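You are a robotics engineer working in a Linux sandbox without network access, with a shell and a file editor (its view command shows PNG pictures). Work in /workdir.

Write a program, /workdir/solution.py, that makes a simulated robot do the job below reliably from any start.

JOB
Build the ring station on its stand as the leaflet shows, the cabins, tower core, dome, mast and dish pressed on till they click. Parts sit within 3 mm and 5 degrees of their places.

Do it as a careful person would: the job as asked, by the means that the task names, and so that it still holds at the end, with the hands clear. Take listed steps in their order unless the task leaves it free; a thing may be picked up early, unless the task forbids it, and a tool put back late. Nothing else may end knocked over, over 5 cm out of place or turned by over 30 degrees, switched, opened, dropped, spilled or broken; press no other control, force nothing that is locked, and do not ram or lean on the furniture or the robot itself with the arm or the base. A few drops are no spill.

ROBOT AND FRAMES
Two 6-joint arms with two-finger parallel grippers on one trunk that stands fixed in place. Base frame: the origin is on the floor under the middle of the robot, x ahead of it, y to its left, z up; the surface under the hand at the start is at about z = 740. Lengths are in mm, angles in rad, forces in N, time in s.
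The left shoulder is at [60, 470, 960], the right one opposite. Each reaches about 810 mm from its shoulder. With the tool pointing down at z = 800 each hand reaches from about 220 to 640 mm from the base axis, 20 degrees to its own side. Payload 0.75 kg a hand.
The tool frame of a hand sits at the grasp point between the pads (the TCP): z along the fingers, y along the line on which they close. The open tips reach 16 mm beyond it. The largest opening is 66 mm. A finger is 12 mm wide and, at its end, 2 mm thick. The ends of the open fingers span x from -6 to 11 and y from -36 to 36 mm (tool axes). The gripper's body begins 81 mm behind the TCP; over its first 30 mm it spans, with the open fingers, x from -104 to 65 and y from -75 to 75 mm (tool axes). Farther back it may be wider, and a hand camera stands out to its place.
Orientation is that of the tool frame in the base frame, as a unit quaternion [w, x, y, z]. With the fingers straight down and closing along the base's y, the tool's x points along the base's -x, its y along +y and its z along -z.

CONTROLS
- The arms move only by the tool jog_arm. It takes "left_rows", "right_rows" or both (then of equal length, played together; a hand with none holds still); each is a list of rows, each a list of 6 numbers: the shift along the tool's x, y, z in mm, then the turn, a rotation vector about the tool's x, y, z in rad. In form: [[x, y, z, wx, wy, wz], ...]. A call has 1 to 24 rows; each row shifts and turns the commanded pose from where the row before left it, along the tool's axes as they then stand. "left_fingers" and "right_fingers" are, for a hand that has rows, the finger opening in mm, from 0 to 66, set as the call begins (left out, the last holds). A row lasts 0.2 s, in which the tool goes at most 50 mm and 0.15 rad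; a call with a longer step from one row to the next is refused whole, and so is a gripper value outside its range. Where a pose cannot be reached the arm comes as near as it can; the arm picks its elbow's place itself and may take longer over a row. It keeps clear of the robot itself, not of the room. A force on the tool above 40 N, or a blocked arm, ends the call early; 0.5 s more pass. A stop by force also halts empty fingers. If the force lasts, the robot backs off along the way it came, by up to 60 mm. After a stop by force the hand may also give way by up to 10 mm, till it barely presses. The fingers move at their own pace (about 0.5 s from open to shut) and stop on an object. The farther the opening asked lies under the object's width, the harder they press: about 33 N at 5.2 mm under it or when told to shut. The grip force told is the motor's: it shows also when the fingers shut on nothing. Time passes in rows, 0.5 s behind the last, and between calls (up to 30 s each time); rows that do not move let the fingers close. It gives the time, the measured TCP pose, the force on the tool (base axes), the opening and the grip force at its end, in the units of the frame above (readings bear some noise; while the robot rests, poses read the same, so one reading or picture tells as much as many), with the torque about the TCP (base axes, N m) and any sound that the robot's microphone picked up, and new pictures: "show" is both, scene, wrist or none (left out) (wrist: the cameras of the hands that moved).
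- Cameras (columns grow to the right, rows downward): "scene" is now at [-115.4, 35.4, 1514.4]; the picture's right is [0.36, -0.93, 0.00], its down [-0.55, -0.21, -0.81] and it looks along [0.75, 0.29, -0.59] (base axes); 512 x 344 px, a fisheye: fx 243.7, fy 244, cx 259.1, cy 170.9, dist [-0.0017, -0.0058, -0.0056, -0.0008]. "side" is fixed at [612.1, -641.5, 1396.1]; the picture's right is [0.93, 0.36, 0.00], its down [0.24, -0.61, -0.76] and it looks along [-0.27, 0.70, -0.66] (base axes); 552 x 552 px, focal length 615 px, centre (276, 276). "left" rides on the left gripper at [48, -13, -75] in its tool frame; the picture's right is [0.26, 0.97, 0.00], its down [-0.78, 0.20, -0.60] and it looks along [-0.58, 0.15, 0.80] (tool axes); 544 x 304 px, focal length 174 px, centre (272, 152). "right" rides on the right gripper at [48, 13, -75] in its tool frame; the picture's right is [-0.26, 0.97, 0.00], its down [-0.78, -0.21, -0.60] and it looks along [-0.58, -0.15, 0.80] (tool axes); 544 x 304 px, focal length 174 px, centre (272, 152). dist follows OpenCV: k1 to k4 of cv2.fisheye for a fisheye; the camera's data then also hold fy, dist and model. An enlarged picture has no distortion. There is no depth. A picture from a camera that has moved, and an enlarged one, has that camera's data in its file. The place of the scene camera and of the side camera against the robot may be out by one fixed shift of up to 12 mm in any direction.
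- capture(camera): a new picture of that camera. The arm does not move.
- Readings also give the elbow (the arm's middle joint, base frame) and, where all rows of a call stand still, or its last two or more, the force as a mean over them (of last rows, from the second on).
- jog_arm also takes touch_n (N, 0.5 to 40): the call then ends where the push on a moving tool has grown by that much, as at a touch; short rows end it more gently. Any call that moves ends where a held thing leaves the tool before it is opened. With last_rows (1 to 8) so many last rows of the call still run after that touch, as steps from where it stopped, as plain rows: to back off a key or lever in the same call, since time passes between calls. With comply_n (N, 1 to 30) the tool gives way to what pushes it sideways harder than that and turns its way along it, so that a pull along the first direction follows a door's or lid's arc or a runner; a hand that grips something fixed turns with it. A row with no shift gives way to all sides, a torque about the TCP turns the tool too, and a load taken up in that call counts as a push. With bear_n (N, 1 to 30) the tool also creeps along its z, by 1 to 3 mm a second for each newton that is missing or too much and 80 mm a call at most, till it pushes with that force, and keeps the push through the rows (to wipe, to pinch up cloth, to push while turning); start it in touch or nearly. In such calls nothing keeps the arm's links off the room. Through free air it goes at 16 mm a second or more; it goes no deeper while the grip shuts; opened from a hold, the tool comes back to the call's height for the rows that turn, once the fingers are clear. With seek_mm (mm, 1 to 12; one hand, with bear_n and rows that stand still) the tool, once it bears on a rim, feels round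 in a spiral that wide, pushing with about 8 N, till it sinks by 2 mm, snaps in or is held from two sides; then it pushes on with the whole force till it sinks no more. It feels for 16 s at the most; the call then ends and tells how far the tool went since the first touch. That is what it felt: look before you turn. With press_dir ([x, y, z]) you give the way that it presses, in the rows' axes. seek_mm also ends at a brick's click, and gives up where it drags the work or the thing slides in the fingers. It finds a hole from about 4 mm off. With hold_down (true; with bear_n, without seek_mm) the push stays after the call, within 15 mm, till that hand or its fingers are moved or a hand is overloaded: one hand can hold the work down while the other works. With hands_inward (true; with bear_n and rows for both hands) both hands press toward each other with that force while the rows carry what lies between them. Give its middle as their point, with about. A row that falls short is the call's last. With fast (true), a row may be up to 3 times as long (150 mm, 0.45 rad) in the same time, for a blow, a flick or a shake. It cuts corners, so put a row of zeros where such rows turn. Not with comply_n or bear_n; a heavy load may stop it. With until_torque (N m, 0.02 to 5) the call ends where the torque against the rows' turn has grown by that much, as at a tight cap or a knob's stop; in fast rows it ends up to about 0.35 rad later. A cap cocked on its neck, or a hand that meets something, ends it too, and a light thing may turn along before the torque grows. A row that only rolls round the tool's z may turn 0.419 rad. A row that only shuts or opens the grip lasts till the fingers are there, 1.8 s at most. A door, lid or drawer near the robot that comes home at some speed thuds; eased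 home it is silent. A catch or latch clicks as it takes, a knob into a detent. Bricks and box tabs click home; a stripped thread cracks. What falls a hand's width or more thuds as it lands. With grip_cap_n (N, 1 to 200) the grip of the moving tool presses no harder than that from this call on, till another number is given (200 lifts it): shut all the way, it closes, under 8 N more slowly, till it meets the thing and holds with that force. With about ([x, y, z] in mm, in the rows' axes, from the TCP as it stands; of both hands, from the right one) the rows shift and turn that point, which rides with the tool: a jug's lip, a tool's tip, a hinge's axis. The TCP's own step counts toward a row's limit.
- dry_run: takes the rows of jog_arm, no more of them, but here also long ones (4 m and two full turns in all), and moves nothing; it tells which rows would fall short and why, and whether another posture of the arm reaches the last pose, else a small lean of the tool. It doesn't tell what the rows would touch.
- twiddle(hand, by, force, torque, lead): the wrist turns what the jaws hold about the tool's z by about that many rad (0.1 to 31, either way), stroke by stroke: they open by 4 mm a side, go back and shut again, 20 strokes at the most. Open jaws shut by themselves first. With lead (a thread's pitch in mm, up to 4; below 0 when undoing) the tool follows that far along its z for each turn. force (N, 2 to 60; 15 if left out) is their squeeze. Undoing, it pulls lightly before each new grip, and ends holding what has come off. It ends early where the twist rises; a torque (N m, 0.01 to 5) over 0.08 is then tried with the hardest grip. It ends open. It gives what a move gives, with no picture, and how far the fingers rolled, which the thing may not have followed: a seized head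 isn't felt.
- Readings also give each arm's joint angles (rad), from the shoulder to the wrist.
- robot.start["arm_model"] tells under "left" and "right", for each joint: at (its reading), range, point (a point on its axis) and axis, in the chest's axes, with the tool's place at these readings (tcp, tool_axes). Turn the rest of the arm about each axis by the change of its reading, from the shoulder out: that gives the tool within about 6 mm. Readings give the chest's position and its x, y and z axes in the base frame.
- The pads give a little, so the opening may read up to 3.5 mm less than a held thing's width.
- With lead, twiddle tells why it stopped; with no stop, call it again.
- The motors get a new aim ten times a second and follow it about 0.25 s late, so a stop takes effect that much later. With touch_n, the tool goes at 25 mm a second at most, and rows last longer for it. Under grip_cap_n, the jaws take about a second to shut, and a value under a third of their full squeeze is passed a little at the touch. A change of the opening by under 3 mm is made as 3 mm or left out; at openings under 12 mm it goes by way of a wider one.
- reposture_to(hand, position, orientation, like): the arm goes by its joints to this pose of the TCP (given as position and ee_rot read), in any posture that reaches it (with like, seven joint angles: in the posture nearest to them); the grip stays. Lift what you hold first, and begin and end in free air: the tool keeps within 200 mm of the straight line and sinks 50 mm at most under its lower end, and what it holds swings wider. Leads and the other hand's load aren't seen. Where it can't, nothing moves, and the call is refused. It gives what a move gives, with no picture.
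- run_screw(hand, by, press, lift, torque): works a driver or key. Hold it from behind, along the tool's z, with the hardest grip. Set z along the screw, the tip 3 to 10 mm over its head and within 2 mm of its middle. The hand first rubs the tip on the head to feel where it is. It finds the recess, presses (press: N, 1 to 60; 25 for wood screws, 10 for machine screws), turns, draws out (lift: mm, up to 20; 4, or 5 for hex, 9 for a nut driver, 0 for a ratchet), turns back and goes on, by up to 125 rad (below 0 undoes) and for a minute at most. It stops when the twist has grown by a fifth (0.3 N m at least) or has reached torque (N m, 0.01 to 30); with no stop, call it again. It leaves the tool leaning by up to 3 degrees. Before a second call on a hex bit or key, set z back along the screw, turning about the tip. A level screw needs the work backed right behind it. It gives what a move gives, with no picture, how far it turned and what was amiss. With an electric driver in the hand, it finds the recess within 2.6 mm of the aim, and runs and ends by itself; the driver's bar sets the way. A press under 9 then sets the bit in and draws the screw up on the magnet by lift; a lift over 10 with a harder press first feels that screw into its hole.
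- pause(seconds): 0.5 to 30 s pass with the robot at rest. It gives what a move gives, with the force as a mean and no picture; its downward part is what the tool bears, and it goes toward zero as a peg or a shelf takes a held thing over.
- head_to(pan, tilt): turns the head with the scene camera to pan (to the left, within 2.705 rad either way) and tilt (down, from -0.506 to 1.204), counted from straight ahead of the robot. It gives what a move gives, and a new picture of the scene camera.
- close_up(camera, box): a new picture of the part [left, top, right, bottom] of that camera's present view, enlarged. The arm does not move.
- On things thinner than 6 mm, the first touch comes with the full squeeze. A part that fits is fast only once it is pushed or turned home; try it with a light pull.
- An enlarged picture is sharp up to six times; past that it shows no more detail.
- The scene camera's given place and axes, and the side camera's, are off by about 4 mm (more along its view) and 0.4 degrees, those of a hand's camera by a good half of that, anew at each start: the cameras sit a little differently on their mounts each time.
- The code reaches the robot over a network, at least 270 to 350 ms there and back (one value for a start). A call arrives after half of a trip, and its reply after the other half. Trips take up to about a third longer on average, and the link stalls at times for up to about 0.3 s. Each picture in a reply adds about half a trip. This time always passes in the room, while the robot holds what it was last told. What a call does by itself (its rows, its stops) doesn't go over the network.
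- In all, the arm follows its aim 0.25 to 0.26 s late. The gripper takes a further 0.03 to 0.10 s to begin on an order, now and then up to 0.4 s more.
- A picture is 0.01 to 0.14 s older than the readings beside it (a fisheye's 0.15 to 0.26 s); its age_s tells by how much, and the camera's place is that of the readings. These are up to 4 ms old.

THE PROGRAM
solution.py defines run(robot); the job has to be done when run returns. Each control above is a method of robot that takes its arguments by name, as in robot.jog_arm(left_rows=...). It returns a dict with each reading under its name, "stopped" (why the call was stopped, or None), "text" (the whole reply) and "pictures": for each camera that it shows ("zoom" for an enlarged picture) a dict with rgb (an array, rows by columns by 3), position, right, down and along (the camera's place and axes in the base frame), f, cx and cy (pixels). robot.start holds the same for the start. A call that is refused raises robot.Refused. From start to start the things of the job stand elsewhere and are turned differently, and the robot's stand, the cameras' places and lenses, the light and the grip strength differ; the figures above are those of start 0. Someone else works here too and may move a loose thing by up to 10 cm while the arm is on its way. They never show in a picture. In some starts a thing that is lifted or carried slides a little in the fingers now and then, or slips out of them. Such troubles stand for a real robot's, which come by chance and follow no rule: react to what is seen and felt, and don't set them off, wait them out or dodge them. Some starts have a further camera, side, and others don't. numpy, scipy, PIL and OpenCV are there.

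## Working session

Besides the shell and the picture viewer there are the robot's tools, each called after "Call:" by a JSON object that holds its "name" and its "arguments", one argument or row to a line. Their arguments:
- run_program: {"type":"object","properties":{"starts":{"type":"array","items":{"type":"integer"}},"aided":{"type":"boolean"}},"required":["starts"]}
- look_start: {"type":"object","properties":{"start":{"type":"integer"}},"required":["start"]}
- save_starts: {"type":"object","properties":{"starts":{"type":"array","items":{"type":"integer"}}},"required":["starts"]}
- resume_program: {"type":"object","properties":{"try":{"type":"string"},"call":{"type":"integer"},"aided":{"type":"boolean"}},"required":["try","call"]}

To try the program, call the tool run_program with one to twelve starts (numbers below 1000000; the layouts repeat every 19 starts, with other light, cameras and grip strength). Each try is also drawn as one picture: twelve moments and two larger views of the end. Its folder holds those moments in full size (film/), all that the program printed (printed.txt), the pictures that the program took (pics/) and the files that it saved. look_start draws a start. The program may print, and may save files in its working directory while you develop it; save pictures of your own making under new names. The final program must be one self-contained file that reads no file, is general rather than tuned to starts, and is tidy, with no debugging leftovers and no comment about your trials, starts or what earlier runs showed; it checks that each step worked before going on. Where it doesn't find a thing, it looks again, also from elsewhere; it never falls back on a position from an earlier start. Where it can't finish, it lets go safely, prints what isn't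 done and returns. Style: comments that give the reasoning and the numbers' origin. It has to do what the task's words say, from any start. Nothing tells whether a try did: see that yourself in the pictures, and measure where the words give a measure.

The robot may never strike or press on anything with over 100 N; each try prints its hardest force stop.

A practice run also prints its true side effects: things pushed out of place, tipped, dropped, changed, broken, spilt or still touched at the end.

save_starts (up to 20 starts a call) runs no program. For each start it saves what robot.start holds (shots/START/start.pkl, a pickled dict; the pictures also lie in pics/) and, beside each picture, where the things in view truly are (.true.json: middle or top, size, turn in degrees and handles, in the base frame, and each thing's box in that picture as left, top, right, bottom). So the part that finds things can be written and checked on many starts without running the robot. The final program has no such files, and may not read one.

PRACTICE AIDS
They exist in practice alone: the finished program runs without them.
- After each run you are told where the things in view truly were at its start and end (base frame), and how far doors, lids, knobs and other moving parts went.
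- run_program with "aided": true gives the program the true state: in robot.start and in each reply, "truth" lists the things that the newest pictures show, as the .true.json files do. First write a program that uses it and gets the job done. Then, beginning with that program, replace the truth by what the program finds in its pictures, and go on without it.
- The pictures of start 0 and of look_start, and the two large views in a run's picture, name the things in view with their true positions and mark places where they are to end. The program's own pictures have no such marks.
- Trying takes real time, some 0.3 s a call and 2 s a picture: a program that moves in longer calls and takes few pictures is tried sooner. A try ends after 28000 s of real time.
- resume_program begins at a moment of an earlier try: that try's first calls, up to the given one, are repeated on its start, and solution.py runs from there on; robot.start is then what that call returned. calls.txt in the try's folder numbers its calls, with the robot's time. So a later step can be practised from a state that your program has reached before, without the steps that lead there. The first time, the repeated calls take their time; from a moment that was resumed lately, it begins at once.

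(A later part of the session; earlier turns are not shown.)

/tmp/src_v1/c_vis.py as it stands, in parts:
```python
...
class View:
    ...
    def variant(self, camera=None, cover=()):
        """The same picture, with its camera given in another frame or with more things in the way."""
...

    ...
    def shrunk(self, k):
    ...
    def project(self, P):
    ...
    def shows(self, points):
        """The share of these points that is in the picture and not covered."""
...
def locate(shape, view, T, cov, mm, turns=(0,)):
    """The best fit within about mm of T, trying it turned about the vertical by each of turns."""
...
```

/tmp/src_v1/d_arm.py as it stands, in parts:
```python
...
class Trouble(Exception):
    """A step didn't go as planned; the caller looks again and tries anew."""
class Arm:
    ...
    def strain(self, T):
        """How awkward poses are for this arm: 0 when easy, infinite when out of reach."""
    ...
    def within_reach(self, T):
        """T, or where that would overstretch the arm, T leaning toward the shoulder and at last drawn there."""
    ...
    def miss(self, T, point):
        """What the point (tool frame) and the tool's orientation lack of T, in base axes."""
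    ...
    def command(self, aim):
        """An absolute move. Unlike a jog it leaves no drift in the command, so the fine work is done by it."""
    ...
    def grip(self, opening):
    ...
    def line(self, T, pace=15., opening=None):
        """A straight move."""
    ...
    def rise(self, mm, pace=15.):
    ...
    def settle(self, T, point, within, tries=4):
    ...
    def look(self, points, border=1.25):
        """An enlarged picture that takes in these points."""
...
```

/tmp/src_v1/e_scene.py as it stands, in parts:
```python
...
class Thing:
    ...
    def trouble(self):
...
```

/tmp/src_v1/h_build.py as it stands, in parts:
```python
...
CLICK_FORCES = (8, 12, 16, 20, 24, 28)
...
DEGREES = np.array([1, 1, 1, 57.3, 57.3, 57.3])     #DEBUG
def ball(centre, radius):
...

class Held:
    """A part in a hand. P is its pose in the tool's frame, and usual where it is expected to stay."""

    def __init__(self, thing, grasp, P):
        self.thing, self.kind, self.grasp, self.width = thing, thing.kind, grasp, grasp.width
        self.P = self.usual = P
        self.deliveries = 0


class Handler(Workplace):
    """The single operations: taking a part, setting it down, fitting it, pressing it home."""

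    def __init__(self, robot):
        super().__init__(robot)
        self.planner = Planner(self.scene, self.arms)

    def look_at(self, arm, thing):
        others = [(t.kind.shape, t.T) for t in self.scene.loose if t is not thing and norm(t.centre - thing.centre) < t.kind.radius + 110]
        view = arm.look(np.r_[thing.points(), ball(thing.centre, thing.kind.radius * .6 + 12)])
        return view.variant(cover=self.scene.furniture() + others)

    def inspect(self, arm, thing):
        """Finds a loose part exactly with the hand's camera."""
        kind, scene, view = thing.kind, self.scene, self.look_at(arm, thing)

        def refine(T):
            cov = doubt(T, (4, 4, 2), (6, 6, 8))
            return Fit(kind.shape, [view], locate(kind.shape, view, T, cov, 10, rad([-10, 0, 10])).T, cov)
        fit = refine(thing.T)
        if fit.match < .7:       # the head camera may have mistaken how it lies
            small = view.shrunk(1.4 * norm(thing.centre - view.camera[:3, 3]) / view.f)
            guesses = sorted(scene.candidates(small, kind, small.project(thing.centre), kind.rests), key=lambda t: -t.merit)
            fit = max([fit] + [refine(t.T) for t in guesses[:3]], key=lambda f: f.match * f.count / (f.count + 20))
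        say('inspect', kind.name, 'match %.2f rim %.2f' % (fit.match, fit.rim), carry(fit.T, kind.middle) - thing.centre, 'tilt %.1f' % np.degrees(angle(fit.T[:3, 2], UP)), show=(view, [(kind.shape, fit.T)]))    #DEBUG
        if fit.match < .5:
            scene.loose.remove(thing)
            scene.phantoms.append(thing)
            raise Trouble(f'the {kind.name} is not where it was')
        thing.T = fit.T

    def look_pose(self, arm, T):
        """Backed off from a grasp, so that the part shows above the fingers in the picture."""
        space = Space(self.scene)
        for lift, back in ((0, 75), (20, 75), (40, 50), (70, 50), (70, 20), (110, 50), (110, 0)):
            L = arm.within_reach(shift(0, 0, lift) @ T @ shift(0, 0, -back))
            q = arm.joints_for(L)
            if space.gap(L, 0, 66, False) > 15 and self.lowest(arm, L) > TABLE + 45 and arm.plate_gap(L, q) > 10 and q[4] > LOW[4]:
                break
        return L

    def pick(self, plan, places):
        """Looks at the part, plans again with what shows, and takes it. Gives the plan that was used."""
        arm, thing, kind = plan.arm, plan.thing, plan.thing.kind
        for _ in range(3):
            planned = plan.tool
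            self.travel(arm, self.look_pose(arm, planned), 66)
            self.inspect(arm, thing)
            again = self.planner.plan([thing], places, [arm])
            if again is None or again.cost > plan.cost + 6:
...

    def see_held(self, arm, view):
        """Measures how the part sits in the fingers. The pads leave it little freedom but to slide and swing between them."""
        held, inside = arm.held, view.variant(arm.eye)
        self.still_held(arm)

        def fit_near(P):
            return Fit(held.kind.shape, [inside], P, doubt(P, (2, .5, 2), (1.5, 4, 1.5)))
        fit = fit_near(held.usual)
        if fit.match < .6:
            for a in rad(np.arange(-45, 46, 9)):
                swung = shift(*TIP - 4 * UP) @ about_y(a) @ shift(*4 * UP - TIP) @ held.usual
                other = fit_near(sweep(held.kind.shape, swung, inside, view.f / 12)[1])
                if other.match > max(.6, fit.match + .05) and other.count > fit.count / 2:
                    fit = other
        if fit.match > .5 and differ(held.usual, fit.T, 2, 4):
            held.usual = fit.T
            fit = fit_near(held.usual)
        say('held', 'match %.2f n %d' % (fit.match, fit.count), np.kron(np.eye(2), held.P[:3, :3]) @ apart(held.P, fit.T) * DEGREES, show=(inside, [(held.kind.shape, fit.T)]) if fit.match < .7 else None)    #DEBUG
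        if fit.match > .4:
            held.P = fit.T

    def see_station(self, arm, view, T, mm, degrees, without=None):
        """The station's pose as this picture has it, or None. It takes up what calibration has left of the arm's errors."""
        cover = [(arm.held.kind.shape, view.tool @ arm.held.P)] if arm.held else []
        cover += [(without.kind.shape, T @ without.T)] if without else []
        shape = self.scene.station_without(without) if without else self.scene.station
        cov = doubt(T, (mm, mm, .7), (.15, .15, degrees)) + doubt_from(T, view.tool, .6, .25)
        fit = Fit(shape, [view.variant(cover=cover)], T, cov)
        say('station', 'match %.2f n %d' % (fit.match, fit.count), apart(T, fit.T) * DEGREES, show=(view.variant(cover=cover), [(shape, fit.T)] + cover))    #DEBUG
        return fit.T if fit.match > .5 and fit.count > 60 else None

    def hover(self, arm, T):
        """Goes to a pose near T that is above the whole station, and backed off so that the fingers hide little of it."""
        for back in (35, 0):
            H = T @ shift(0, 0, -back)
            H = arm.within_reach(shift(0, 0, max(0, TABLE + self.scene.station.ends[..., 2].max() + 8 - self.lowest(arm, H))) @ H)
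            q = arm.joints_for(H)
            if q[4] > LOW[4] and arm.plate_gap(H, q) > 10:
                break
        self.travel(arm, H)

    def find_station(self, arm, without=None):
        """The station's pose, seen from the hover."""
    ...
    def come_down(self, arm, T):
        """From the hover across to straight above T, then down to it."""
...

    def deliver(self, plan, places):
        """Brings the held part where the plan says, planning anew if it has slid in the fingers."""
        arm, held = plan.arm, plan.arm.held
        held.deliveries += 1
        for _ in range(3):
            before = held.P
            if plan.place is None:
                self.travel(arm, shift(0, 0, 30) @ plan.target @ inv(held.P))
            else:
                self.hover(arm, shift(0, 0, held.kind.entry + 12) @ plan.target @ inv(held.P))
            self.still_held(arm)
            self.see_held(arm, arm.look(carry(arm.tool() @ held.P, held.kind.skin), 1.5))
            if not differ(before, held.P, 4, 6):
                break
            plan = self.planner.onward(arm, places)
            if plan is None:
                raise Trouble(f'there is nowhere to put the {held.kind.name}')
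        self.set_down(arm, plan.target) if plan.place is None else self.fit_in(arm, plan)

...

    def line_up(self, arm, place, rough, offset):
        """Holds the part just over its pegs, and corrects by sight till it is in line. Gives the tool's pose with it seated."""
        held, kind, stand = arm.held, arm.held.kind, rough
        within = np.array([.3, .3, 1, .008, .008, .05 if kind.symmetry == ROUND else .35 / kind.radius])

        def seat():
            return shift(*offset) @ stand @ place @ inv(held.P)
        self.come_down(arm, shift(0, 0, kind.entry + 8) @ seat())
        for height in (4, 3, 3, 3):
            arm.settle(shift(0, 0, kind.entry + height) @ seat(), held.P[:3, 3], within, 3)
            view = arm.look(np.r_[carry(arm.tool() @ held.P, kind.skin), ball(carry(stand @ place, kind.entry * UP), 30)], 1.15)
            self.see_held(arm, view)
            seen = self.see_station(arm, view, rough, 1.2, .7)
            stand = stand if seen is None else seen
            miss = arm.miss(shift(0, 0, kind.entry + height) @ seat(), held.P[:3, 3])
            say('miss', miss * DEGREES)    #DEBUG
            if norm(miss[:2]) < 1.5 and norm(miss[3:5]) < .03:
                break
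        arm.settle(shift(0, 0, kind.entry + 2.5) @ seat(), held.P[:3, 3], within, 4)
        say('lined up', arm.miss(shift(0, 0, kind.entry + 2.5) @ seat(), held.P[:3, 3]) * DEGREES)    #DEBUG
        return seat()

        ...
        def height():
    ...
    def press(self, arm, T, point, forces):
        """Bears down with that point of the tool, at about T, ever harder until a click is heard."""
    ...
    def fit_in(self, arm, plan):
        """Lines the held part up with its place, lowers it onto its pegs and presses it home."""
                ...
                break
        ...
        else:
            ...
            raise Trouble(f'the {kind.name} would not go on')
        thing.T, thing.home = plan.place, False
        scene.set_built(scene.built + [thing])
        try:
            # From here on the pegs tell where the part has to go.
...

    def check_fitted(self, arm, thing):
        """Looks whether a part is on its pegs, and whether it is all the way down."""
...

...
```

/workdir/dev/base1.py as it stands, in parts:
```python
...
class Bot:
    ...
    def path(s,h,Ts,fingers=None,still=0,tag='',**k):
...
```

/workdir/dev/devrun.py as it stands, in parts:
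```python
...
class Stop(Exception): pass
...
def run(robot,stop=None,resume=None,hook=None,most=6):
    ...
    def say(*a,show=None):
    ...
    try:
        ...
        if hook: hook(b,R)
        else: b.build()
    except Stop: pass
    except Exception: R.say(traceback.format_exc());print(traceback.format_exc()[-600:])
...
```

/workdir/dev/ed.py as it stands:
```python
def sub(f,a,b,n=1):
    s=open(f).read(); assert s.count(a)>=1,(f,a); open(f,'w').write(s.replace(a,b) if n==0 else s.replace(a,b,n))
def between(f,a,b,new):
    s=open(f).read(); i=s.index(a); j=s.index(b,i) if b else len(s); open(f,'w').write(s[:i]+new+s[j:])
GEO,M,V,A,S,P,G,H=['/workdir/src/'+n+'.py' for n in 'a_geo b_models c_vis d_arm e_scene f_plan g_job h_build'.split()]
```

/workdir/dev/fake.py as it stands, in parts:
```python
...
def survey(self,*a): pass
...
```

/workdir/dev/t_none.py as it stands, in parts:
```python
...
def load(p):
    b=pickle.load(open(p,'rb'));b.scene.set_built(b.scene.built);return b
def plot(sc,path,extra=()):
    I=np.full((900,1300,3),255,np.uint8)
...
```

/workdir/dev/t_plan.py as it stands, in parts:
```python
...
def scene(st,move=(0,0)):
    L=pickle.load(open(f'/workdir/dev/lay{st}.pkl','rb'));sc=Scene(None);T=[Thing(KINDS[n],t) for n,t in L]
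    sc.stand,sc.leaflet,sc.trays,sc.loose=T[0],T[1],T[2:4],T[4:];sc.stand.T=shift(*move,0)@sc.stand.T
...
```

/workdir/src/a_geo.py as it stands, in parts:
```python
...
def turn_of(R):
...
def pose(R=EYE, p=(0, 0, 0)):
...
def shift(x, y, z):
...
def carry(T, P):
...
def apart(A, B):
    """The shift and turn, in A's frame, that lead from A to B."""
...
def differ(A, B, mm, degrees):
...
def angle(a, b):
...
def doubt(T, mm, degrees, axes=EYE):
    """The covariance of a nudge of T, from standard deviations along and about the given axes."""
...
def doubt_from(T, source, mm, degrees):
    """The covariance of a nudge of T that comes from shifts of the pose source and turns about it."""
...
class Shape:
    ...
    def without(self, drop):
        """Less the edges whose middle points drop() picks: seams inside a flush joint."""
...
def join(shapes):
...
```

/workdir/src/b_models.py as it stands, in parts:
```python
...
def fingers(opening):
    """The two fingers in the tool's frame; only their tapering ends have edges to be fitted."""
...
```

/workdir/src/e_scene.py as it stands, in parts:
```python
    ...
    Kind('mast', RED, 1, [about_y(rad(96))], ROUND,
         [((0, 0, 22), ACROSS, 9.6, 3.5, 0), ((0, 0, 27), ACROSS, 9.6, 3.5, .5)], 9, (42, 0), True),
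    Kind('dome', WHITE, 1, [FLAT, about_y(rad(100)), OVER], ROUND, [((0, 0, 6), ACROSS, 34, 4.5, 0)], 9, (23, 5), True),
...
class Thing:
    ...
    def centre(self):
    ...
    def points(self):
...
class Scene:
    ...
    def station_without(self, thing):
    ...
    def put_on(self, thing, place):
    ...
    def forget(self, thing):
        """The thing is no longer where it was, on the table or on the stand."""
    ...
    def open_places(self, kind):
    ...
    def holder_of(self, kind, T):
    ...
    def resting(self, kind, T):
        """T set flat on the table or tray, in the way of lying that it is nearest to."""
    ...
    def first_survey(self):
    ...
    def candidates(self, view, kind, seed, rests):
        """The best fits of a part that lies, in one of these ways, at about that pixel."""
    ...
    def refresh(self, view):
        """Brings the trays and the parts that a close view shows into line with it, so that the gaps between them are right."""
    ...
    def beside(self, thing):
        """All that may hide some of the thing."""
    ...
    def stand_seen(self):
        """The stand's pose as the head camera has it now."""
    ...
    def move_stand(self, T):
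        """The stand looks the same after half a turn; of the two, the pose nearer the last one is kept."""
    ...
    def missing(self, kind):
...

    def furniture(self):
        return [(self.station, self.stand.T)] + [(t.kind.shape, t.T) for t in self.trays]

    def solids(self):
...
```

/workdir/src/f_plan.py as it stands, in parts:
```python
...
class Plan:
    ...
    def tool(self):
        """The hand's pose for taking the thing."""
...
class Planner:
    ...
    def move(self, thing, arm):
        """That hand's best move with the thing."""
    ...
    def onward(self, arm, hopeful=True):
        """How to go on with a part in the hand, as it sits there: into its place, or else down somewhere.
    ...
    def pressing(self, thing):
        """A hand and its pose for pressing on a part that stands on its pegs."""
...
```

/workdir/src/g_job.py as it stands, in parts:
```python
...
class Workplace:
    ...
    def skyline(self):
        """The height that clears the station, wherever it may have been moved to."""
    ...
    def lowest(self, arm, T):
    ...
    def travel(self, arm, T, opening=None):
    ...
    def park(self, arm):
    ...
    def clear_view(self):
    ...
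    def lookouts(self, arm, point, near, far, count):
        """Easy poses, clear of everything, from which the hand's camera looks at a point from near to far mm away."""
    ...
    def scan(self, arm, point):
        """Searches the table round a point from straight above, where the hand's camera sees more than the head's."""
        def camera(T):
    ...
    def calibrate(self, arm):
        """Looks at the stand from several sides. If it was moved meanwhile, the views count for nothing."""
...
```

```bash
cd /workdir; python3 - <<'E'
import sys; sys.path.insert(0,'/workdir/dev')
from ed import *
sub(S,"[((0, 0, 22), ACROSS, 9.6, 3.5, 0), ((0, 0, 27), ACROSS, 9.6, 3.5, .5)]","[((0, 0, z), ACROSS, 9.6, 3.5, cost) for z, cost in ((22, 0), (27, .5), (18, 1))]")
between(H,"class Held:","    def look_pose(",'''class Held:
    """A part in a hand. P is its pose in the tool's frame, and usual where it is expected to stay."""

    def __init__(self, thing, grasp, source, P):
        self.thing, self.kind, self.grasp, self.width, self.source = thing, thing.kind, grasp, grasp.width, source
        self.P = self.usual = P
        self.deliveries = 0


class Handler(Workplace):
    """The single operations: taking a part, setting it down, fitting it, pressing it home."""

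    def __init__(self, robot):
        super().__init__(robot)
        self.planner = Planner(self.scene, self.arms)
        self.lost_at = None       # where the hand was when it last missed a part

    def look_at(self, arm, thing):
        view = arm.look(np.r_[thing.points(), ball(thing.centre, thing.kind.radius * .6 + 12)])
        return view.variant(cover=self.scene.beside(thing))

    def inspect(self, arm, thing):
        """Finds a part and its surroundings exactly with the hand's camera."""
        kind, scene = thing.kind, self.scene
        if thing.place is not None:
            self.find_station(arm)
            return
        scene.refresh(arm.look(ball(thing.centre, 85)))
        view, fixed = self.look_at(arm, thing), scene.holder_of(kind, thing.T) is not None

        def refine(T):
            """Lying flat is the rule; a tilt, as on a tray's rim, has to be borne out clearly better."""
            flat = scene.resting(kind, T)
            cov = doubt(flat, (4, 4, .8), (1, 1, 2 if fixed else 8))
            fit = Fit(kind.shape, [view], locate(kind.shape, view, flat, cov, 10, rad([0] if fixed else [-10, 0, 10])).T, cov)
            if not fixed:
                cov = doubt(flat, (4, 4, 3), (7, 7, 8))
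                tilted = Fit(kind.shape, [view], fit.T, cov, Fit(kind.shape, [view], fit.T, cov).T, 1)
                fit = tilted if tilted.match > fit.match + .06 else fit
            return fit

        def worth(fit):
            return fit.match * fit.count / (fit.count + 20) * (norm(carry(fit.T, kind.middle) - thing.centre) < 30)
        fit = refine(thing.T)
        if worth(fit) < .62 and not fixed:       # the survey may have mistaken how it lies
            small = view.shrunk(1.4 * norm(thing.centre - view.camera[:3, 3]) / view.f)
            guesses = sorted(scene.candidates(small, kind, small.project(thing.centre), kind.rests), key=lambda t: -t.merit)
            fit = max([fit] + [refine(t.T) for t in guesses[:3]], key=worth)
        say('inspect', kind.name, 'match %.2f n %d' % (fit.match, fit.count), carry(fit.T, kind.middle) - thing.centre, 'tilt %.1f' % np.degrees(angle(fit.T[:3, 2], UP)), show=(view, [(kind.shape, fit.T)] + [(t.kind.shape, t.T) for t in scene.trays + scene.loose if t is not thing]))    #DEBUG
        if worth(fit) < .45:
            scene.forget(thing)
            scene.phantoms.append(thing)
            self.lost_at = thing.centre
            raise Trouble(f'the {kind.name} is not where it was')
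        thing.T = fit.T

''')
between(H,"    def pick(self","    def see_held(",'''    def approach(self, plan):
        """Looks at the part and plans again with what shows. Gives None if another move may now be better."""
        arm, thing = plan.arm, plan.thing
        for _ in range(3):
            planned = plan.tool
            self.travel(arm, self.look_pose(arm, planned), 66)
            self.inspect(arm, thing)
            again = self.planner.move(thing, arm)
            if again is None or again.cost > plan.cost + 6 and thing.looks < 2:
                thing.looks += 1
                return None
            plan = again
            if not differ(planned, plan.tool, 25, 30):
                break
        return plan

    def pick(self, plan):
        arm, thing, kind, grasp, T = plan.arm, plan.thing, plan.thing.kind, plan.grasp, plan.tool
        say('pick', arm.name, kind.name, 'cost %.1f' % plan.cost, 'lean %.0f' % np.degrees(angle(T[:3, 2], -UP)), 'width', grasp.width, 'skew', np.degrees(turn_of(grasp.skew)), carry(T, TIP), 'relay' if plan.place is None else '')    #DEBUG
        arm.line(arm.within_reach(shift(0, 0, 24) @ T), 20, opening=grasp.opening)
        arm.settle(shift(0, 0, 18) @ T, TIP, (1.2, 1.2, 3, .02, .02, .02), 2)
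        # A last look, since the part may have been moved while the hand came down.
        view = self.look_at(arm, thing)
        fit = Fit(kind.shape, [view], thing.T, doubt(thing.T, (1.5, 1.5, .7), 1.5))
        say('second', 'match %.2f n %d' % (fit.match, fit.count), fit.T[:3, 3] - thing.T[:3, 3], show=(view, [(kind.shape, fit.T)]))    #DEBUG
        if fit.count > 40 and fit.match < .35:
            raise Trouble(f'the {kind.name} has moved')
        moved = shift(*carry(fit.T, kind.middle) - thing.centre) if fit.count > 40 and fit.match > .6 else pose()
        T = moved @ T
        thing.failed.append((arm, grasp))       # until it proves otherwise
        arm.settle(shift(0, 0, 16) @ T, TIP, (.8, .8, 3, .02, .02, .02), 2)
        arm.line(shift(0, 0, 2) @ T, 6)
        if arm.miss(T, TIP)[2] > -8:
            arm.settle(T, TIP, (.8, .8, .7, .025, .025, .025), 3)
        say('at grasp', arm.miss(T, TIP) * DEGREES, arm.force)    #DEBUG
        if arm.miss(T, TIP)[2] < -3:
            raise Trouble(f'something keeps the hand from the {kind.name}')
        # The closing fingers centre the part between them.
        P = inv(arm.tool()) @ moved @ plan.source @ grasp.skew
        P[1, 3] -= carry(P @ grasp.G, TIP)[1]
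        arm.grip(0)
        say('gripped', arm.opening)    #DEBUG
        if not -4 < arm.opening - grasp.width < 2.5:
            self.let_go(arm, grasp.opening)
            raise Trouble(f'the {kind.name} was not caught')
        thing.relays += thing.place is not None
        self.scene.forget(thing)
        arm.held = Held(thing, grasp, moved @ plan.source, P)
        arm.line(arm.within_reach(shift(0, 0, 35) @ arm.tool()), 6)
        self.still_held(arm)
        self.tray_stayed(arm)
        thing.failed.pop()

    def tray_stayed(self, arm):
        """A part that binds on its peg or in its holder takes the light tray with it; then it is put back."""
        for tray in self.scene.trays:
            if tray.kind.name == 'tower_tray' and (np.abs(inv(tray.T) @ arm.held.source)[:2, 3] < tray.kind.half[:2]).all():
                view = arm.look(tray.points()).variant(cover=self.scene.solids() + [(arm.held.kind.shape, arm.tool() @ arm.held.P)])
                lying = Fit(tray.kind.shape, [view], tray.T, doubt(tray.T, (4, 4, .7), (.2, .2, 2)))
                say('tray', 'match %.2f n %d' % (lying.match, lying.count), apart(tray.T, lying.T) * DEGREES, show=(view, [(tray.kind.shape, lying.T)]))    #DEBUG

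    def let_go(self, arm, opening):
        arm.held = None
        arm.grip(opening)
        arm.rise(45, 12)

    def still_held(self, arm):
        if arm.opening < max(1, arm.held.width - 4):
            name, arm.held, self.lost_at = arm.held.kind.name, None, arm.tool()[:3, 3]
            raise Trouble(f'the {name} slipped out')

''')
between(H,"    def see_station(","    def hover(",'''    def see_station(self, arm, view, T, mm, degrees, without=None):
        """The station's pose as this picture has it, or None. It takes up what calibration has left of the arm's errors."""
        cover = [(arm.held.kind.shape, view.tool @ arm.held.P)] if arm.held else []
        cover += [(without.kind.shape, T @ without.place)] if without else []
        shape = self.scene.station_without(without) if without else self.scene.station
        cov = doubt(T, (mm, mm, .7), (.15, .15, degrees)) + doubt_from(T, view.tool, .6, .25)
        fit = Fit(shape, [view.variant(cover=cover)], T, cov)
        say('station', 'match %.2f n %d' % (fit.match, fit.count), apart(T, fit.T) * DEGREES, show=(view.variant(cover=cover), [(shape, fit.T)] + cover))    #DEBUG
        return fit.T if fit.match > .5 and fit.count > 60 else None

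''')
sub(H,"max(0, TABLE + self.scene.station.ends[..., 2].max() + 8 - self.lowest(arm, H))","max(0, self.skyline() - 7 - self.lowest(arm, H))")
between(H,"    def deliver(","    def line_up(",'''    def deliver(self, plan):
        """Brings the held part where the plan says, planning anew if it has slid in the fingers."""
        arm, held = plan.arm, plan.arm.held
        held.deliveries += 1
        for _ in range(3):
            before = held.P
            if plan.place is None:
                self.travel(arm, shift(0, 0, 35) @ plan.target @ plan.grasp.G)
            else:
                self.hover(arm, shift(0, 0, held.kind.entry + 12) @ plan.target @ inv(held.P))
            self.see_held(arm, arm.look(carry(arm.tool() @ held.P, held.kind.skin), 1.5))
            if not differ(before, held.P, 4, 6):
                break
            plan = self.planner.onward(arm, plan.place is not None)
        self.set_down(arm, plan) if plan.place is None else self.fit_in(arm, plan)

    def set_down(self, arm, plan):
        held = arm.held
        P = inv(plan.grasp.G) if differ(inv(plan.grasp.G), held.P, 4, 6) else held.P
        T, foot = plan.target @ inv(P), carry(P, held.kind.middle)
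        arm.line(shift(0, 0, 8) @ T, 8)
        arm.settle(shift(0, 0, 5) @ T, foot, (2, 2, 1.5, .015, .015, .05), 2)
        arm.line(shift(0, 0, -1) @ T, 3)
        self.still_held(arm)
        say('set down', held.kind.name, arm.miss(T, foot) * DEGREES)    #DEBUG
        held.thing.T = shift(*-arm.miss(T, foot)[:2], 0) @ plan.target
        held.thing.relays += 1
        self.scene.loose.append(held.thing)
        self.let_go(arm, held.width + 2 * RELEASE)

''')
sub(H,"""        thing.T, thing.home = plan.place, False
        scene.set_built(scene.built + [thing])
""","""        scene.put_on(thing, plan.place)
""")
between(H,"    def check_fitted(",None,'''    def fit_seated(self, views, thing):
        """Fits a part on its pegs, at any height. views are pairs of a picture and the station's pose in it."""
        kind, others = thing.kind, self.scene.station_without(thing)
        views = [v.variant(inv(stand) @ v.camera, [(others, pose())]) for v, stand in views]
        fits = [Fit(kind.shape, views, shift(0, 0, z) @ thing.place, doubt(thing.place, (.8, .8, 2.5), 2)) for z in np.arange(0, kind.entry, 5)]
        fit = max(fits, key=lambda f: f.score)
        say('placed', kind.name, 'clicked' * thing.clicked, 'match %.2f n %d' % (fit.match, fit.count), apart(thing.place, fit.T) * DEGREES, show=(views[0], [(kind.shape, fit.T)]) if len(views) == 1 else None)    #DEBUG
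        return fit

    def check_fitted(self, arm, thing):
        """Looks whether a part is on its pegs, and whether it is all the way down."""
        scene, kind = self.scene, thing.kind
        view = arm.look(np.r_[thing.points(), ball(thing.centre, 45)], 1.2)
        stand = self.see_station(arm, view, scene.stand.T, 2, 1, thing)
        fit = self.fit_seated([(view, scene.stand.T if stand is None else stand)], thing)
        if fit.match < .45 and not thing.clicked:
            scene.forget(thing)
            self.lost_at = thing.centre
            raise Trouble(f'the {kind.name} is not in its place')
        thing.high = max(0, fit.T[2, 3] - thing.place[2, 3])
        thing.home = thing.clicked or thing.high < 2 and not kind.clicks

    def press_home(self, thing):
        """Presses on top of a part that is on its pegs but hasn't clicked or gone right down."""
        thing.pushes += 1
        plan = self.planner.pressing(thing)
        if plan is None:
            raise Trouble(f'the {thing.kind.name} cannot be pressed on')
        arm, place = plan.arm, inv(self.scene.stand.T) @ plan.target
        self.hover(arm, shift(0, 0, thing.high + 12) @ plan.target @ plan.grasp.G)
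        arm.grip(plan.grasp.width)
        clicks, T = arm.clicks, self.find_station(arm, thing) @ place @ plan.grasp.G
        self.come_down(arm, shift(0, 0, thing.high + 8) @ T)
        arm.settle(shift(0, 0, thing.high + 3) @ T, TIP, (.4, .4, 1, .02, .02, .03))
        arm.line(shift(0, 0, -1) @ T, 2)
        self.press(arm, T, TIP, CLICK_FORCES if thing.kind.clicks else (5, 10))
        thing.clicked = thing.clicked or arm.clicks > clicks
        arm.rise(45, 12)
        arm.grip(40)
        self.check_fitted(arm, thing)


class Builder(Handler):
    """Decides what to do next from what is known, and takes stock anew after any trouble."""

    MOST_TROUBLES, MOST_MOVES = 30, 120

    def __init__(self, robot):
        super().__init__(robot)
        self.scanned = False        # whether the hands have looked over the table since a part was last missed
        self.reviewed = False       # whether they have looked the station over since it last changed
        self.pops = 0

    def take_stock(self):
        """Gets the hands out of the way and surveys the table."""
        for arm in self.arms:
            if not arm.parked and self.lowest(arm, arm.tool()) < (self.skyline() - 10):
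                arm.command(arm.q - arm.lag(arm.q).mean(0))
                arm.rise(40, 10)
            if arm.held:
                self.still_held(arm)
        self.clear_view()
        if self.scene.stand is None:
            self.scene.first_survey()
        elif any(arm.held for arm in self.arms):
            self.scene.move_stand(self.scene.stand_seen())
        else:
            self.scene.survey()
            self.scanned = self.scanned and not self.scene.lacks()

    def search(self, everywhere):
        """Scans the trays, and while parts are lacking, the place where one was missed and the table round the stand."""
        scene = self.scene
        spots = [t.centre for t in scene.trays] + [scene.stand.centre + (x, y, 0) for x in (-60, 60) for y in (-60, 60)][::1 if everywhere else 3]
        for k, spot in enumerate([self.lost_at] * (self.lost_at is not None) + spots):
            if scene.lacks() or not scene.built and k < len(scene.trays):
                self.scan(self.arms[int(spot[1] < scene.stand.centre[1])], np.r_[spot[:2], TABLE])
        self.scanned, self.lost_at = True, None

    def seek(self, kind):
        """Looks farther afield for a kind of part that hasn't been found."""
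        self.scene.phantoms = self.scene.phantoms[len(self.scene.phantoms) // 2 + 1:]
        self.clear_view()
        self.scene.survey(ALL_TILES, 400)
        self.search(True)
        if not any(t.kind is kind for t in self.scene.loose):
            raise Trouble(f'no {kind.name} is to be seen')

    def review(self):
        """Looks the station over with both hands' cameras. What is gone has to be found again, and what stands high pressed."""
        scene, views = self.scene, []
        for arm in self.arms:
            tools = self.lookouts(arm, scene.stand.T[:3, 3] + 90 * UP, 200, 260, 30)
            if tools:
                self.travel(arm, max(tools, key=lambda T: angle((T @ arm.eye)[:3, 3] - scene.stand.centre, UP) - .2 * arm.strain(T)), 66)
                view = arm.look(carry(scene.stand.T, scene.station.ends.reshape(-1, 3)), 1.1)
                stand = self.see_station(arm, view, scene.stand.T, 3, 1.5)
                views += [(view, stand)] * (stand is not None)
        if not views:
            raise Trouble('the station is not where it was')
        for thing in scene.built[:]:
            fit = self.fit_seated(views, thing)
            high = fit.T[2, 3] - thing.place[2, 3]
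            if fit.count > 80 and fit.match < .3:
                scene.forget(thing)
                self.scanned = False
            elif fit.count > 80 and fit.match > .55 and high > 2.5:
                thing.high, thing.home = high, False
        self.reviewed = True

    def advance(self):
        """Does the next thing that is needed; False when nothing is left."""
        scene, kind = self.scene, self.scene.due()
        uncalibrated, holding = ([a for a in self.arms if test(a)] for test in (lambda a: not a.calibrated, lambda a: a.held))
        unpressed = [t for t in scene.built if not t.home and t.pushes < 2]
        things = [t for t in scene.loose if t.kind is kind]
        if uncalibrated:
            self.calibrate(uncalibrated[0])
        elif holding:
            self.deliver(self.planner.onward(holding[0], holding[0].held.deliveries < 4))
        elif sum(arm.pops for arm in self.arms) > self.pops:
            # Something has popped off. Whatever is still on its pegs and open from above is pressed again.
            self.review()
            self.pops, clicking = sum(arm.pops for arm in self.arms), [t for t in scene.built if t.kind.clicks]
            for thing in [t for t in clicking if t.kind.name == 'cabin'] + clicking[-1:]:
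                thing.home, thing.pushes = False, 1
        elif unpressed:
            self.press_home(unpressed[0])
        elif kind is None and self.reviewed:
            return False
        elif kind is None:
            self.review()
        elif not self.scanned:
            self.search(False)
        elif not things:
            self.seek(kind)
        else:
            self.checkpoint(kind.name)    #DEBUG
            self.fetch(things)
        return True

    def fetch(self, things):
        """One move toward fitting one of the things. If none is found, the fingers may next brush past their neighbours."""
        plan = self.planner.plan(things)
        if plan is None or plan.thing.looks > 4:
            self.planner.least = max(self.planner.least - 1.5, -5.5)
            self.scanned = False
            if plan is None:
                raise Trouble(f'no hand can take the {things[0].kind.name}')
        plan = self.approach(plan)
        if plan:
            self.pick(plan)
            self.planner.least, self.reviewed = -1., False
            self.deliver(plan)

    def build(self):
        upset, troubles = self.scene.stand is None, 0
        for _ in range(self.MOST_MOVES):
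            try:
                if upset:
                    self.take_stock()
                upset = False
                if not self.advance():
                    break
            except (Trouble, self.robot.Refused) as trouble:
                say('TROUBLE', trouble)    #DEBUG
                upset, troubles = True, troubles + 1
                if troubles == self.MOST_TROUBLES:
                    break

    def finish(self):
        """Sets down what is still held and takes the hands away."""
        for arm in self.arms * 3:
            try:
                if arm.held:
                    self.deliver(self.planner.onward(arm, False))
                if not arm.parked and self.lowest(arm, arm.tool()) < self.skyline() - 10:
                    arm.rise(40, 10)
                self.park(arm)
            except (Trouble, self.robot.Refused) as trouble:
                say('TROUBLE', trouble)    #DEBUG
                continue

    def undone(self):
        lines = [f'{len(self.scene.open_places(KINDS[name]))} {name} not fitted' for name, _ in STEPS if self.scene.open_places(KINDS[name])]
        return lines + [f'a {t.kind.name} has not gone home' for t in self.scene.built if not t.home]

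    def checkpoint(self, name):    #DEBUG
        pass    #DEBUG


def run(robot):
    builder = Builder(robot)
    try:
        builder.build()
    finally:
        builder.finish()
    print('Not done: ' + '; '.join(builder.undone()) if builder.undone() else 'The station is built.')
''')
sub(S,"    def furniture(self):","""    def lacks(self):
        return any(self.missing(kind) for kind in KINDS.values())

    def furniture(self):""")
sub('/workdir/dev/devrun.py',"            b.scene.set_built(b.scene.built)\n","")
sub('/workdir/dev/devrun.py',"        else: b.build()\n","        else: b.build();b.finish();print(b.undone());R.say('undone',b.undone())\n")
sub('/workdir/dev/t_none.py',"b.scene.set_built(b.scene.built);","")
E
cat > solution.py <<'E'
import sys; sys.path[:0]=['/workdir/src','/workdir/dev']
import devrun
def run(robot): devrun.run(robot,most=6)
E
cd dev; time python3 fake.py 1 16; grep -v ' > ' /tmp/fake/log.txt | grep -E 'TROUBLE|pick|Trace|Error|undone|File|end' | cut -c1-170 | tail -40
```

```text
['a cabin has not gone home']
 134.6 #74 pick left segment cost 0.7 lean 14 width 17 skew [0. 0. 0.] [494.4  291.87 747.35] 
 146.2 #84 TROUBLE something keeps the hand from the segment
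 159.3 #92 pick left segment cost 0.7 lean 14 width 17 skew [0. 0. 0.] [436.66 289.42 747.35] 
 202.3 #126 pick left segment cost 0.9 lean 7 width 17 skew [0. 0. 0.] [346.05 312.4  746.78] 
 244.5 #160 pick left segment cost 3.8 lean 28 width 17 skew [0. 0. 0.] [644.15 248.61 743.43] 
 283.9 #192 pick left segment cost 9.7 lean 0 width 17 skew [0. 0. 0.] [488.48 276.31 746.25] relay
 322.0 #214 pick right segment cost 4.3 lean 14 width 17 skew [0. 0. 0.] [342.83  49.44 742.35] 
 381.8 #262 pick left cabin cost 0.7 lean 14 width 19.7 skew [0. 0. 0.] [479.52 192.78 749.18] 
 438.6 #304 pick left cabin cost 0.7 lean 21 width 19.7 skew [0. 0. 0.] [418.33 175.93 749.4 ] 
 504.6 #347 pick left cabin cost 1.6 lean 35 width 19.7 skew [0. 0. 0.] [349.74 173.63 750.09] 
 548.3 #375 pick left cabin cost 3.0 lean 35 width 41.5 skew [0. 0. 0.] [543.81 178.1  750.09] 
 650.1 #442 pick right core cost 8.3 lean 28 width 9.9 skew [0. 0. 0.] [ 371.16 -147.22  755.5 ] 
 733.2 #505 pick right deck cost 0.9 lean 14 width 50 skew [0. 0. 0.] [ 492.77 -284.27  747.35] 
 775.4 #540 pick right dome cost 2.0 lean 21 width 34 skew [0. 0. 0.] [ 432.19 -211.79  747.9 ] 
 825.7 #575 pick right mast cost 5.5 lean 14 width 9.6 skew [0. 0. 0.] [ 366.53 -175.16  747.45] 
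 871.0 #608 pick right dish cost 0.8 lean 28 width 36 skew [0. 0. 0.] [ 351.88 -311.76  756.59] 
 949.4 #658 pick right panel cost 0.7 lean 21 width 4 skew [0. 0. 0.] [ 559.69 -276.74  808.4 ] 
 998.6 #690 pick left panel cost 5.9 lean 49 width 32 skew [0. 0. 0.] [433.19 -53.19 856.38] 
1050.1 #726 pick right panel cost 0.7 lean 21 width 4 skew [0. 0. 0.] [ 559.21 -186.74  808.4 ] 
1113.6 #764 undone ['a cabin has not gone home']
1113.6 #764 end cpu 45 mem 174
real	0m45.459s
user	0m45.185s
sys	0m0.187s
```

Call:
{"name": "run_program", "arguments": {
  "starts": [1,7,4,5,9,6],
  "aided": true
}}

```text
start 1: the program ran to its end; ended at 1290 s after 863 calls; force stops 0; side effects: none; picture: runs/025_start1/film.png
truly, at the start (base frame, mm): station stand middle [433.0, -14.0, 773.0], turned -100.0 degrees; ring segment middle [622.0, 231.0, 745.0], turned -81.0 degrees; cabin middle [535.0, 174.0, 754.0], turned -87.0 degrees; ring segment middle [477.0, 285.0, 750.0], turned -87.0 degrees; cabin middle [470.0, 184.0, 754.0], turned 172.0 degrees; ring segment middle [419.0, 283.0, 750.0], turned -87.0 degrees; cabin middle [407.0, 168.0, 754.0], turned -87.0 degrees; ring segment middle [331.0, 290.0, 750.0], turned 54.0 degrees; cabin middle [343.0, 165.0, 754.0], turned -87.0 degrees; deck ring middle [478.0, -290.0, 750.0], turned 88.0 degrees; solar panel middle [546.0, -195.0, 785.0], turned -90.0 degrees; solar panel middle [546.0, -285.0, 785.0], turned -90.0 degrees; tower core middle [378.0, -162.0, 759.0], turned -106.0 degrees; dome middle [417.0, -217.0, 756.0], turned 64.0 degrees; mast middle [354.0, -180.0, 751.0], turned 171.0 degrees; radar dish middle [340.0, -316.0, 754.0], turned -173.0 degrees
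truly, at the end (base frame, mm): station stand middle [433.0, -14.0, 773.0], turned -101.0 degrees; ring segment middle [493.0, 27.0, 793.0], turned -56.0 degrees; cabin middle [418.0, -92.0, 807.0], turned -101.0 degrees; ring segment middle [393.0, 46.0, 793.0], turned 34.0 degrees; cabin middle [355.0, 1.0, 807.0], turned -11.0 degrees; ring segment middle [373.0, -54.0, 793.0], turned 124.0 degrees; cabin middle [448.0, 65.0, 807.0], turned 79.0 degrees; ring segment middle [474.0, -74.0, 793.0], turned -146.0 degrees; cabin middle [512.0, -29.0, 807.0], turned -10.0 degrees; deck ring middle [433.0, -14.0, 837.0], turned -16.0 degrees; solar panel middle [441.0, 34.0, 827.0], turned -101.0 degrees; solar panel middle [424.0, -61.0, 827.0], turned 79.0 degrees; tower core middle [433.0, -14.0, 820.0], turned -82.0 degrees; dome middle [433.0, -14.0, 854.0], turned 28.0 degrees; mast middle [433.0, -14.0, 877.0], turned 3.0 degrees; radar dish middle [433.0, -14.0, 900.0], turned -3.0 degrees
[]

start 7: the program ran to its end; ended at 1036 s after 654 calls; force stops 0; side effects: none; picture: runs/025_start7/film.png
truly, at the start (base frame, mm): station stand middle [497.0, -64.0, 773.0], turned 172.0 degrees; ring segment middle [714.0, 265.0, 745.0], turned 50.0 degrees; cabin middle [596.0, 112.0, 754.0], turned -90.0 degrees; ring segment middle [581.0, 256.0, 750.0], turned 21.0 degrees; cabin middle [505.0, 92.0, 754.0], turned -93.0 degrees; ring segment middle [484.0, 226.0, 750.0], turned -90.0 degrees; cabin middle [556.0, 175.0, 754.0], turned -131.0 degrees; ring segment middle [426.0, 226.0, 750.0], turned -90.0 degrees; cabin middle [404.0, 112.0, 754.0], turned -90.0 degrees; deck ring middle [541.0, -303.0, 750.0], turned -73.0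 degrees; solar panel middle [596.0, -245.0, 785.0], turned -90.0 degrees; solar panel middle [596.0, -335.0, 785.0], turned -90.0 degrees; tower core middle [548.0, -232.0, 760.0], turned 22.0 degrees; dome middle [435.0, -210.0, 756.0], turned 72.0 degrees; mast middle [620.0, -182.0, 751.0], turned 130.0 degrees; radar dish middle [360.0, -266.0, 749.0], turned -156.0 degrees
truly, at the end (base frame, mm): station stand middle [479.0, -77.0, 773.0], turned -165.0 degrees; ring segment middle [542.0, -112.0, 793.0], turned -120.0 degrees; cabin middle [500.0, -154.0, 807.0], turned -74.0 degrees; ring segment middle [515.0, -14.0, 793.0], turned -29.0 degrees; cabin middle [556.0, -55.0, 807.0], turned 15.0 degrees; ring segment middle [443.0, -65.0, 793.0], turned 17.0 degrees; cabin middle [402.0, -98.0, 807.0], turned -165.0 degrees; ring segment middle [443.0, -139.0, 793.0], turned 150.0 degrees; cabin middle [458.0, 1.0, 807.0], turned 105.0 degrees; deck ring middle [541.0, -303.0, 750.0], turned -73.0 degrees; solar panel middle [596.0, -245.0, 785.0], turned -90.0 degrees; solar panel middle [596.0, -335.0, 785.0], turned -90.0 degrees; tower core middle [481.0, -82.0, 827.0], turned -75.0 degrees; dome middle [435.0, -210.0, 756.0], turned 72.0 degrees; mast middle [620.0, -182.0, 751.0], turned 130.0 degrees; radar dish middle [360.0, -266.0, 749.0], turned -156.0 degrees
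['1 core not fitted', '1 deck not fitted', '1 dome not fitted', '1 mast not fitted', '1 dish not fitted', '2 panel not fitted']

start 4: the program ran to its end; ended at 1183 s after 814 calls; force stops 0; side effects: none; picture: runs/025_start4/film.png
truly, at the start (base frame, mm): station stand middle [402.0, -166.0, 773.0], turned 171.0 degrees; ring segment middle [590.0, 152.0, 745.0], turned -79.0 degrees; cabin middle [484.0, 9.0, 754.0], turned -92.0 degrees; ring segment middle [434.0, 125.0, 750.0], turned -92.0 degrees; cabin middle [420.0, 11.0, 754.0], turned -92.0 degrees; ring segment middle [376.0, 127.0, 750.0], turned -92.0 degrees; cabin middle [349.0, 32.0, 754.0], turned -47.0 degrees; ring segment middle [302.0, 142.0, 750.0], turned 102.0 degrees; cabin middle [292.0, 15.0, 754.0], turned -92.0 degrees; deck ring middle [412.0, -433.0, 750.0], turned -90.0 degrees; solar panel middle [487.0, -347.0, 785.0], turned -90.0 degrees; solar panel middle [486.0, -437.0, 785.0], turned -90.0 degrees; tower core middle [444.0, -365.0, 759.0], turned -23.0 degrees; dome middle [356.0, -338.0, 756.0], turned 3.0 degrees; mast middle [360.0, -378.0, 751.0], turned 152.0 degrees; radar dish middle [312.0, -479.0, 754.0], turned 80.0 degrees
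truly, at the end (base frame, mm): station stand middle [402.0, -166.0, 773.0], turned 171.0 degrees; ring segment middle [359.0, -107.0, 793.0], turned 36.0 degrees; cabin middle [414.0, -87.0, 807.0], turned -99.0 degrees; ring segment middle [444.0, -224.0, 793.0], turned -144.0 degrees; cabin middle [481.0, -179.0, 807.0], turned -9.0 degrees; ring segment middle [460.0, -123.0, 793.0], turned -54.0 degrees; cabin middle [323.0, -153.0, 807.0], turned -9.0 degrees; ring segment middle [343.0, -208.0, 793.0], turned 126.0 degrees; cabin middle [389.0, -245.0, 807.0], turned -100.0 degrees; deck ring middle [402.0, -166.0, 837.0], turned -158.0 degrees; solar panel middle [449.0, -172.0, 827.0], turned -9.0 degrees; solar panel middle [362.0, -152.0, 834.0], turned -12.0 degrees; tower core middle [402.0, -166.0, 820.0], turned -13.0 degrees; dome middle [402.0, -166.0, 854.0], turned -165.0 degrees; mast middle [402.0, -166.0, 877.0], turned -58.0 degrees; radar dish middle [402.0, -166.0, 900.0], turned -40.0 degrees
['a panel has not gone home']

start 5: the program ran to its end; ended at 1283 s after 837 calls; force stops 0; side effects: none; picture: runs/025_start5/film.png
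truly, at the start (base frame, mm): station stand middle [526.0, -150.0, 773.0], turned 89.0 degrees; ring segment middle [662.0, 128.0, 745.0], turned 22.0 degrees; cabin middle [530.0, 35.0, 754.0], turned -6.0 degrees; ring segment middle [492.0, 126.0, 750.0], turned -90.0 degrees; cabin middle [482.0, 12.0, 754.0], turned -90.0 degrees; ring segment middle [434.0, 126.0, 750.0], turned -90.0 degrees; cabin middle [421.0, -6.0, 754.0], turned -78.0 degrees; ring segment middle [376.0, 126.0, 750.0], turned -90.0 degrees; cabin middle [326.0, 15.0, 754.0], turned 175.0 degrees; deck ring middle [448.0, -418.0, 750.0], turned -137.0 degrees; solar panel middle [543.0, -354.0, 785.0], turned -90.0 degrees; solar panel middle [543.0, -444.0, 785.0], turned -90.0 degrees; tower core middle [506.0, -330.0, 759.0], turned -30.0 degrees; dome middle [401.0, -338.0, 756.0], turned -17.0 degrees; mast middle [319.0, -287.0, 746.0], turned 96.0 degrees; radar dish middle [345.0, -477.0, 754.0], turned -149.0 degrees
truly, at the end (base frame, mm): station stand middle [526.0, -150.0, 773.0], turned 88.0 degrees; ring segment middle [579.0, -100.0, 793.0], turned -47.0 degrees; cabin middle [606.0, -152.0, 807.0], turned -2.0 degrees; ring segment middle [476.0, -97.0, 793.0], turned 43.0 degrees; cabin middle [528.0, -70.0, 807.0], turned -91.0 degrees; ring segment middle [576.0, -202.0, 793.0], turned -137.0 degrees; cabin middle [523.0, -230.0, 807.0], turned -91.0 degrees; ring segment middle [473.0, -199.0, 793.0], turned 133.0 degrees; cabin middle [446.0, -147.0, 807.0], turned 178.0 degrees; deck ring middle [526.0, -150.0, 837.0], turned 101.0 degrees; solar panel middle [527.0, -102.0, 827.0], turned -92.0 degrees; solar panel middle [525.0, -198.0, 827.0], turned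 88.0 degrees; tower core middle [526.0, -150.0, 820.0], turned -75.0 degrees; dome middle [526.0, -150.0, 854.0], turned -14.0 degrees; mast middle [526.0, -150.0, 877.0], turned 131.0 degrees; radar dish middle [526.0, -150.0, 900.0], turned 96.0 degrees
[]

start 9: the program ran to its end; ended at 638 s after 334 calls; force stops 0; side effects: none; picture: runs/025_start9/film.png
truly, at the start (base frame, mm): station stand middle [423.0, -66.0, 773.0], turned -10.0 degrees; ring segment middle [634.0, 172.0, 745.0], turned 103.0 degrees; cabin middle [489.0, 126.0, 754.0], turned -91.0 degrees; ring segment middle [437.0, 241.0, 750.0], turned -91.0 degrees; cabin middle [425.0, 127.0, 754.0], turned -91.0 degrees; ring segment middle [379.0, 242.0, 750.0], turned -91.0 degrees; cabin middle [361.0, 128.0, 754.0], turned -91.0 degrees; ring segment middle [357.0, 347.0, 745.0], turned 169.0 degrees; cabin middle [276.0, 198.0, 754.0], turned -165.0 degrees; deck ring middle [433.0, -330.0, 750.0], turned -116.0 degrees; solar panel middle [496.0, -245.0, 785.0], turned -90.0 degrees; solar panel middle [496.0, -335.0, 785.0], turned -90.0 degrees; tower core middle [450.0, -236.0, 759.0], turned 157.0 degrees; dome middle [371.0, -224.0, 756.0], turned 138.0 degrees; mast middle [316.0, -221.0, 751.0], turned -13.0 degrees; radar dish middle [308.0, -344.0, 754.0], turned 180.0 degrees
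truly, at the end (base frame, mm): station stand middle [423.0, -66.0, 773.0], turned -9.0 degrees; ring segment middle [365.0, -109.0, 793.0], turned 126.0 degrees; cabin middle [489.0, 126.0, 754.0], turned -91.0 degrees; ring segment middle [466.0, -124.0, 793.0], turned -144.0 degrees; cabin middle [425.0, 127.0, 754.0], turned -91.0 degrees; ring segment middle [482.0, -24.0, 793.0], turned -54.0 degrees; cabin middle [361.0, 128.0, 754.0], turned -91.0 degrees; ring segment middle [338.0, 29.0, 756.0], turned 160.0 degrees; cabin middle [276.0, 198.0, 754.0], turned -165.0 degrees; deck ring middle [433.0, -330.0, 750.0], turned -116.0 degrees; solar panel middle [496.0, -245.0, 785.0], turned -90.0 degrees; solar panel middle [496.0, -335.0, 785.0], turned -90.0 degrees; tower core middle [450.0, -236.0, 759.0], turned 157.0 degrees; dome middle [371.0, -224.0, 756.0], turned 138.0 degrees; mast middle [316.0, -221.0, 751.0], turned -13.0 degrees; radar dish middle [308.0, -344.0, 754.0], turned 180.0 degrees
['1 segment not fitted', '4 cabin not fitted', '1 core not fitted', '1 deck not fitted', '1 dome not fitted', '1 mast not fitted', '1 dish not fitted', '2 panel not fitted']

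start 6: the program ran to its end; ended at 4498 s after 2682 calls; force stops 0; side effects: none; picture: runs/025_start6/film.png
truly, at the start (base frame, mm): station stand middle [420.0, -66.0, 773.0], turned -179.0 degrees; ring segment middle [550.0, 226.0, 750.0], turned -90.0 degrees; cabin middle [546.0, 112.0, 754.0], turned -90.0 degrees; ring segment middle [492.0, 226.0, 750.0], turned -90.0 degrees; cabin middle [475.0, 96.0, 754.0], turned 79.0 degrees; ring segment middle [434.0, 226.0, 750.0], turned -90.0 degrees; cabin middle [418.0, 112.0, 754.0], turned -90.0 degrees; ring segment middle [376.0, 226.0, 750.0], turned -90.0 degrees; cabin middle [354.0, 112.0, 754.0], turned -90.0 degrees; deck ring middle [472.0, -332.0, 750.0], turned -90.0 degrees; solar panel middle [546.0, -245.0, 785.0], turned -90.0 degrees; solar panel middle [546.0, -335.0, 785.0], turned -90.0 degrees; tower core middle [481.0, -210.0, 759.0], turned -18.0 degrees; dome middle [400.0, -248.0, 756.0], turned -9.0 degrees; mast middle [564.0, -173.0, 746.0], turned 88.0 degrees; radar dish middle [347.0, -326.0, 754.0], turned 91.0 degrees
truly, at the end (base frame, mm): station stand middle [462.0, -76.0, 773.0], turned 165.0 degrees; ring segment middle [524.0, -40.0, 793.0], turned -60.0 degrees; cabin middle [544.0, 111.0, 754.0], turned -91.0 degrees; ring segment middle [393.0, 26.0, 755.0], turned 0.0 degrees; cabin middle [445.0, 267.0, 754.0], turned 75.0 degrees; ring segment middle [400.0, -113.0, 793.0], turned 120.0 degrees; cabin middle [390.0, 183.0, 754.0], turned -120.0 degrees; ring segment middle [362.0, 32.0, 745.0], turned -176.0 degrees; cabin middle [386.0, 269.0, 754.0], turned -105.0 degrees; deck ring middle [472.0, -332.0, 750.0],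 turned -90.0 degrees; solar panel middle [546.0, -245.0, 785.0], turned -90.0 degrees; solar panel middle [546.0, -335.0, 785.0], turned -90.0 degrees; tower core middle [481.0, -210.0, 759.0], turned -18.0 degrees; dome middle [400.0, -248.0, 756.0], turned -9.0 degrees; mast middle [564.0, -173.0, 746.0], turned 88.0 degrees; radar dish middle [347.0, -326.0, 754.0], turned 91.0 degrees
['1 segment not fitted', '4 cabin not fitted', '1 core not fitted', '1 deck not fitted', '1 dome not fitted', '1 mast not fitted', '1 dish not fitted', '2 panel not fitted']
```

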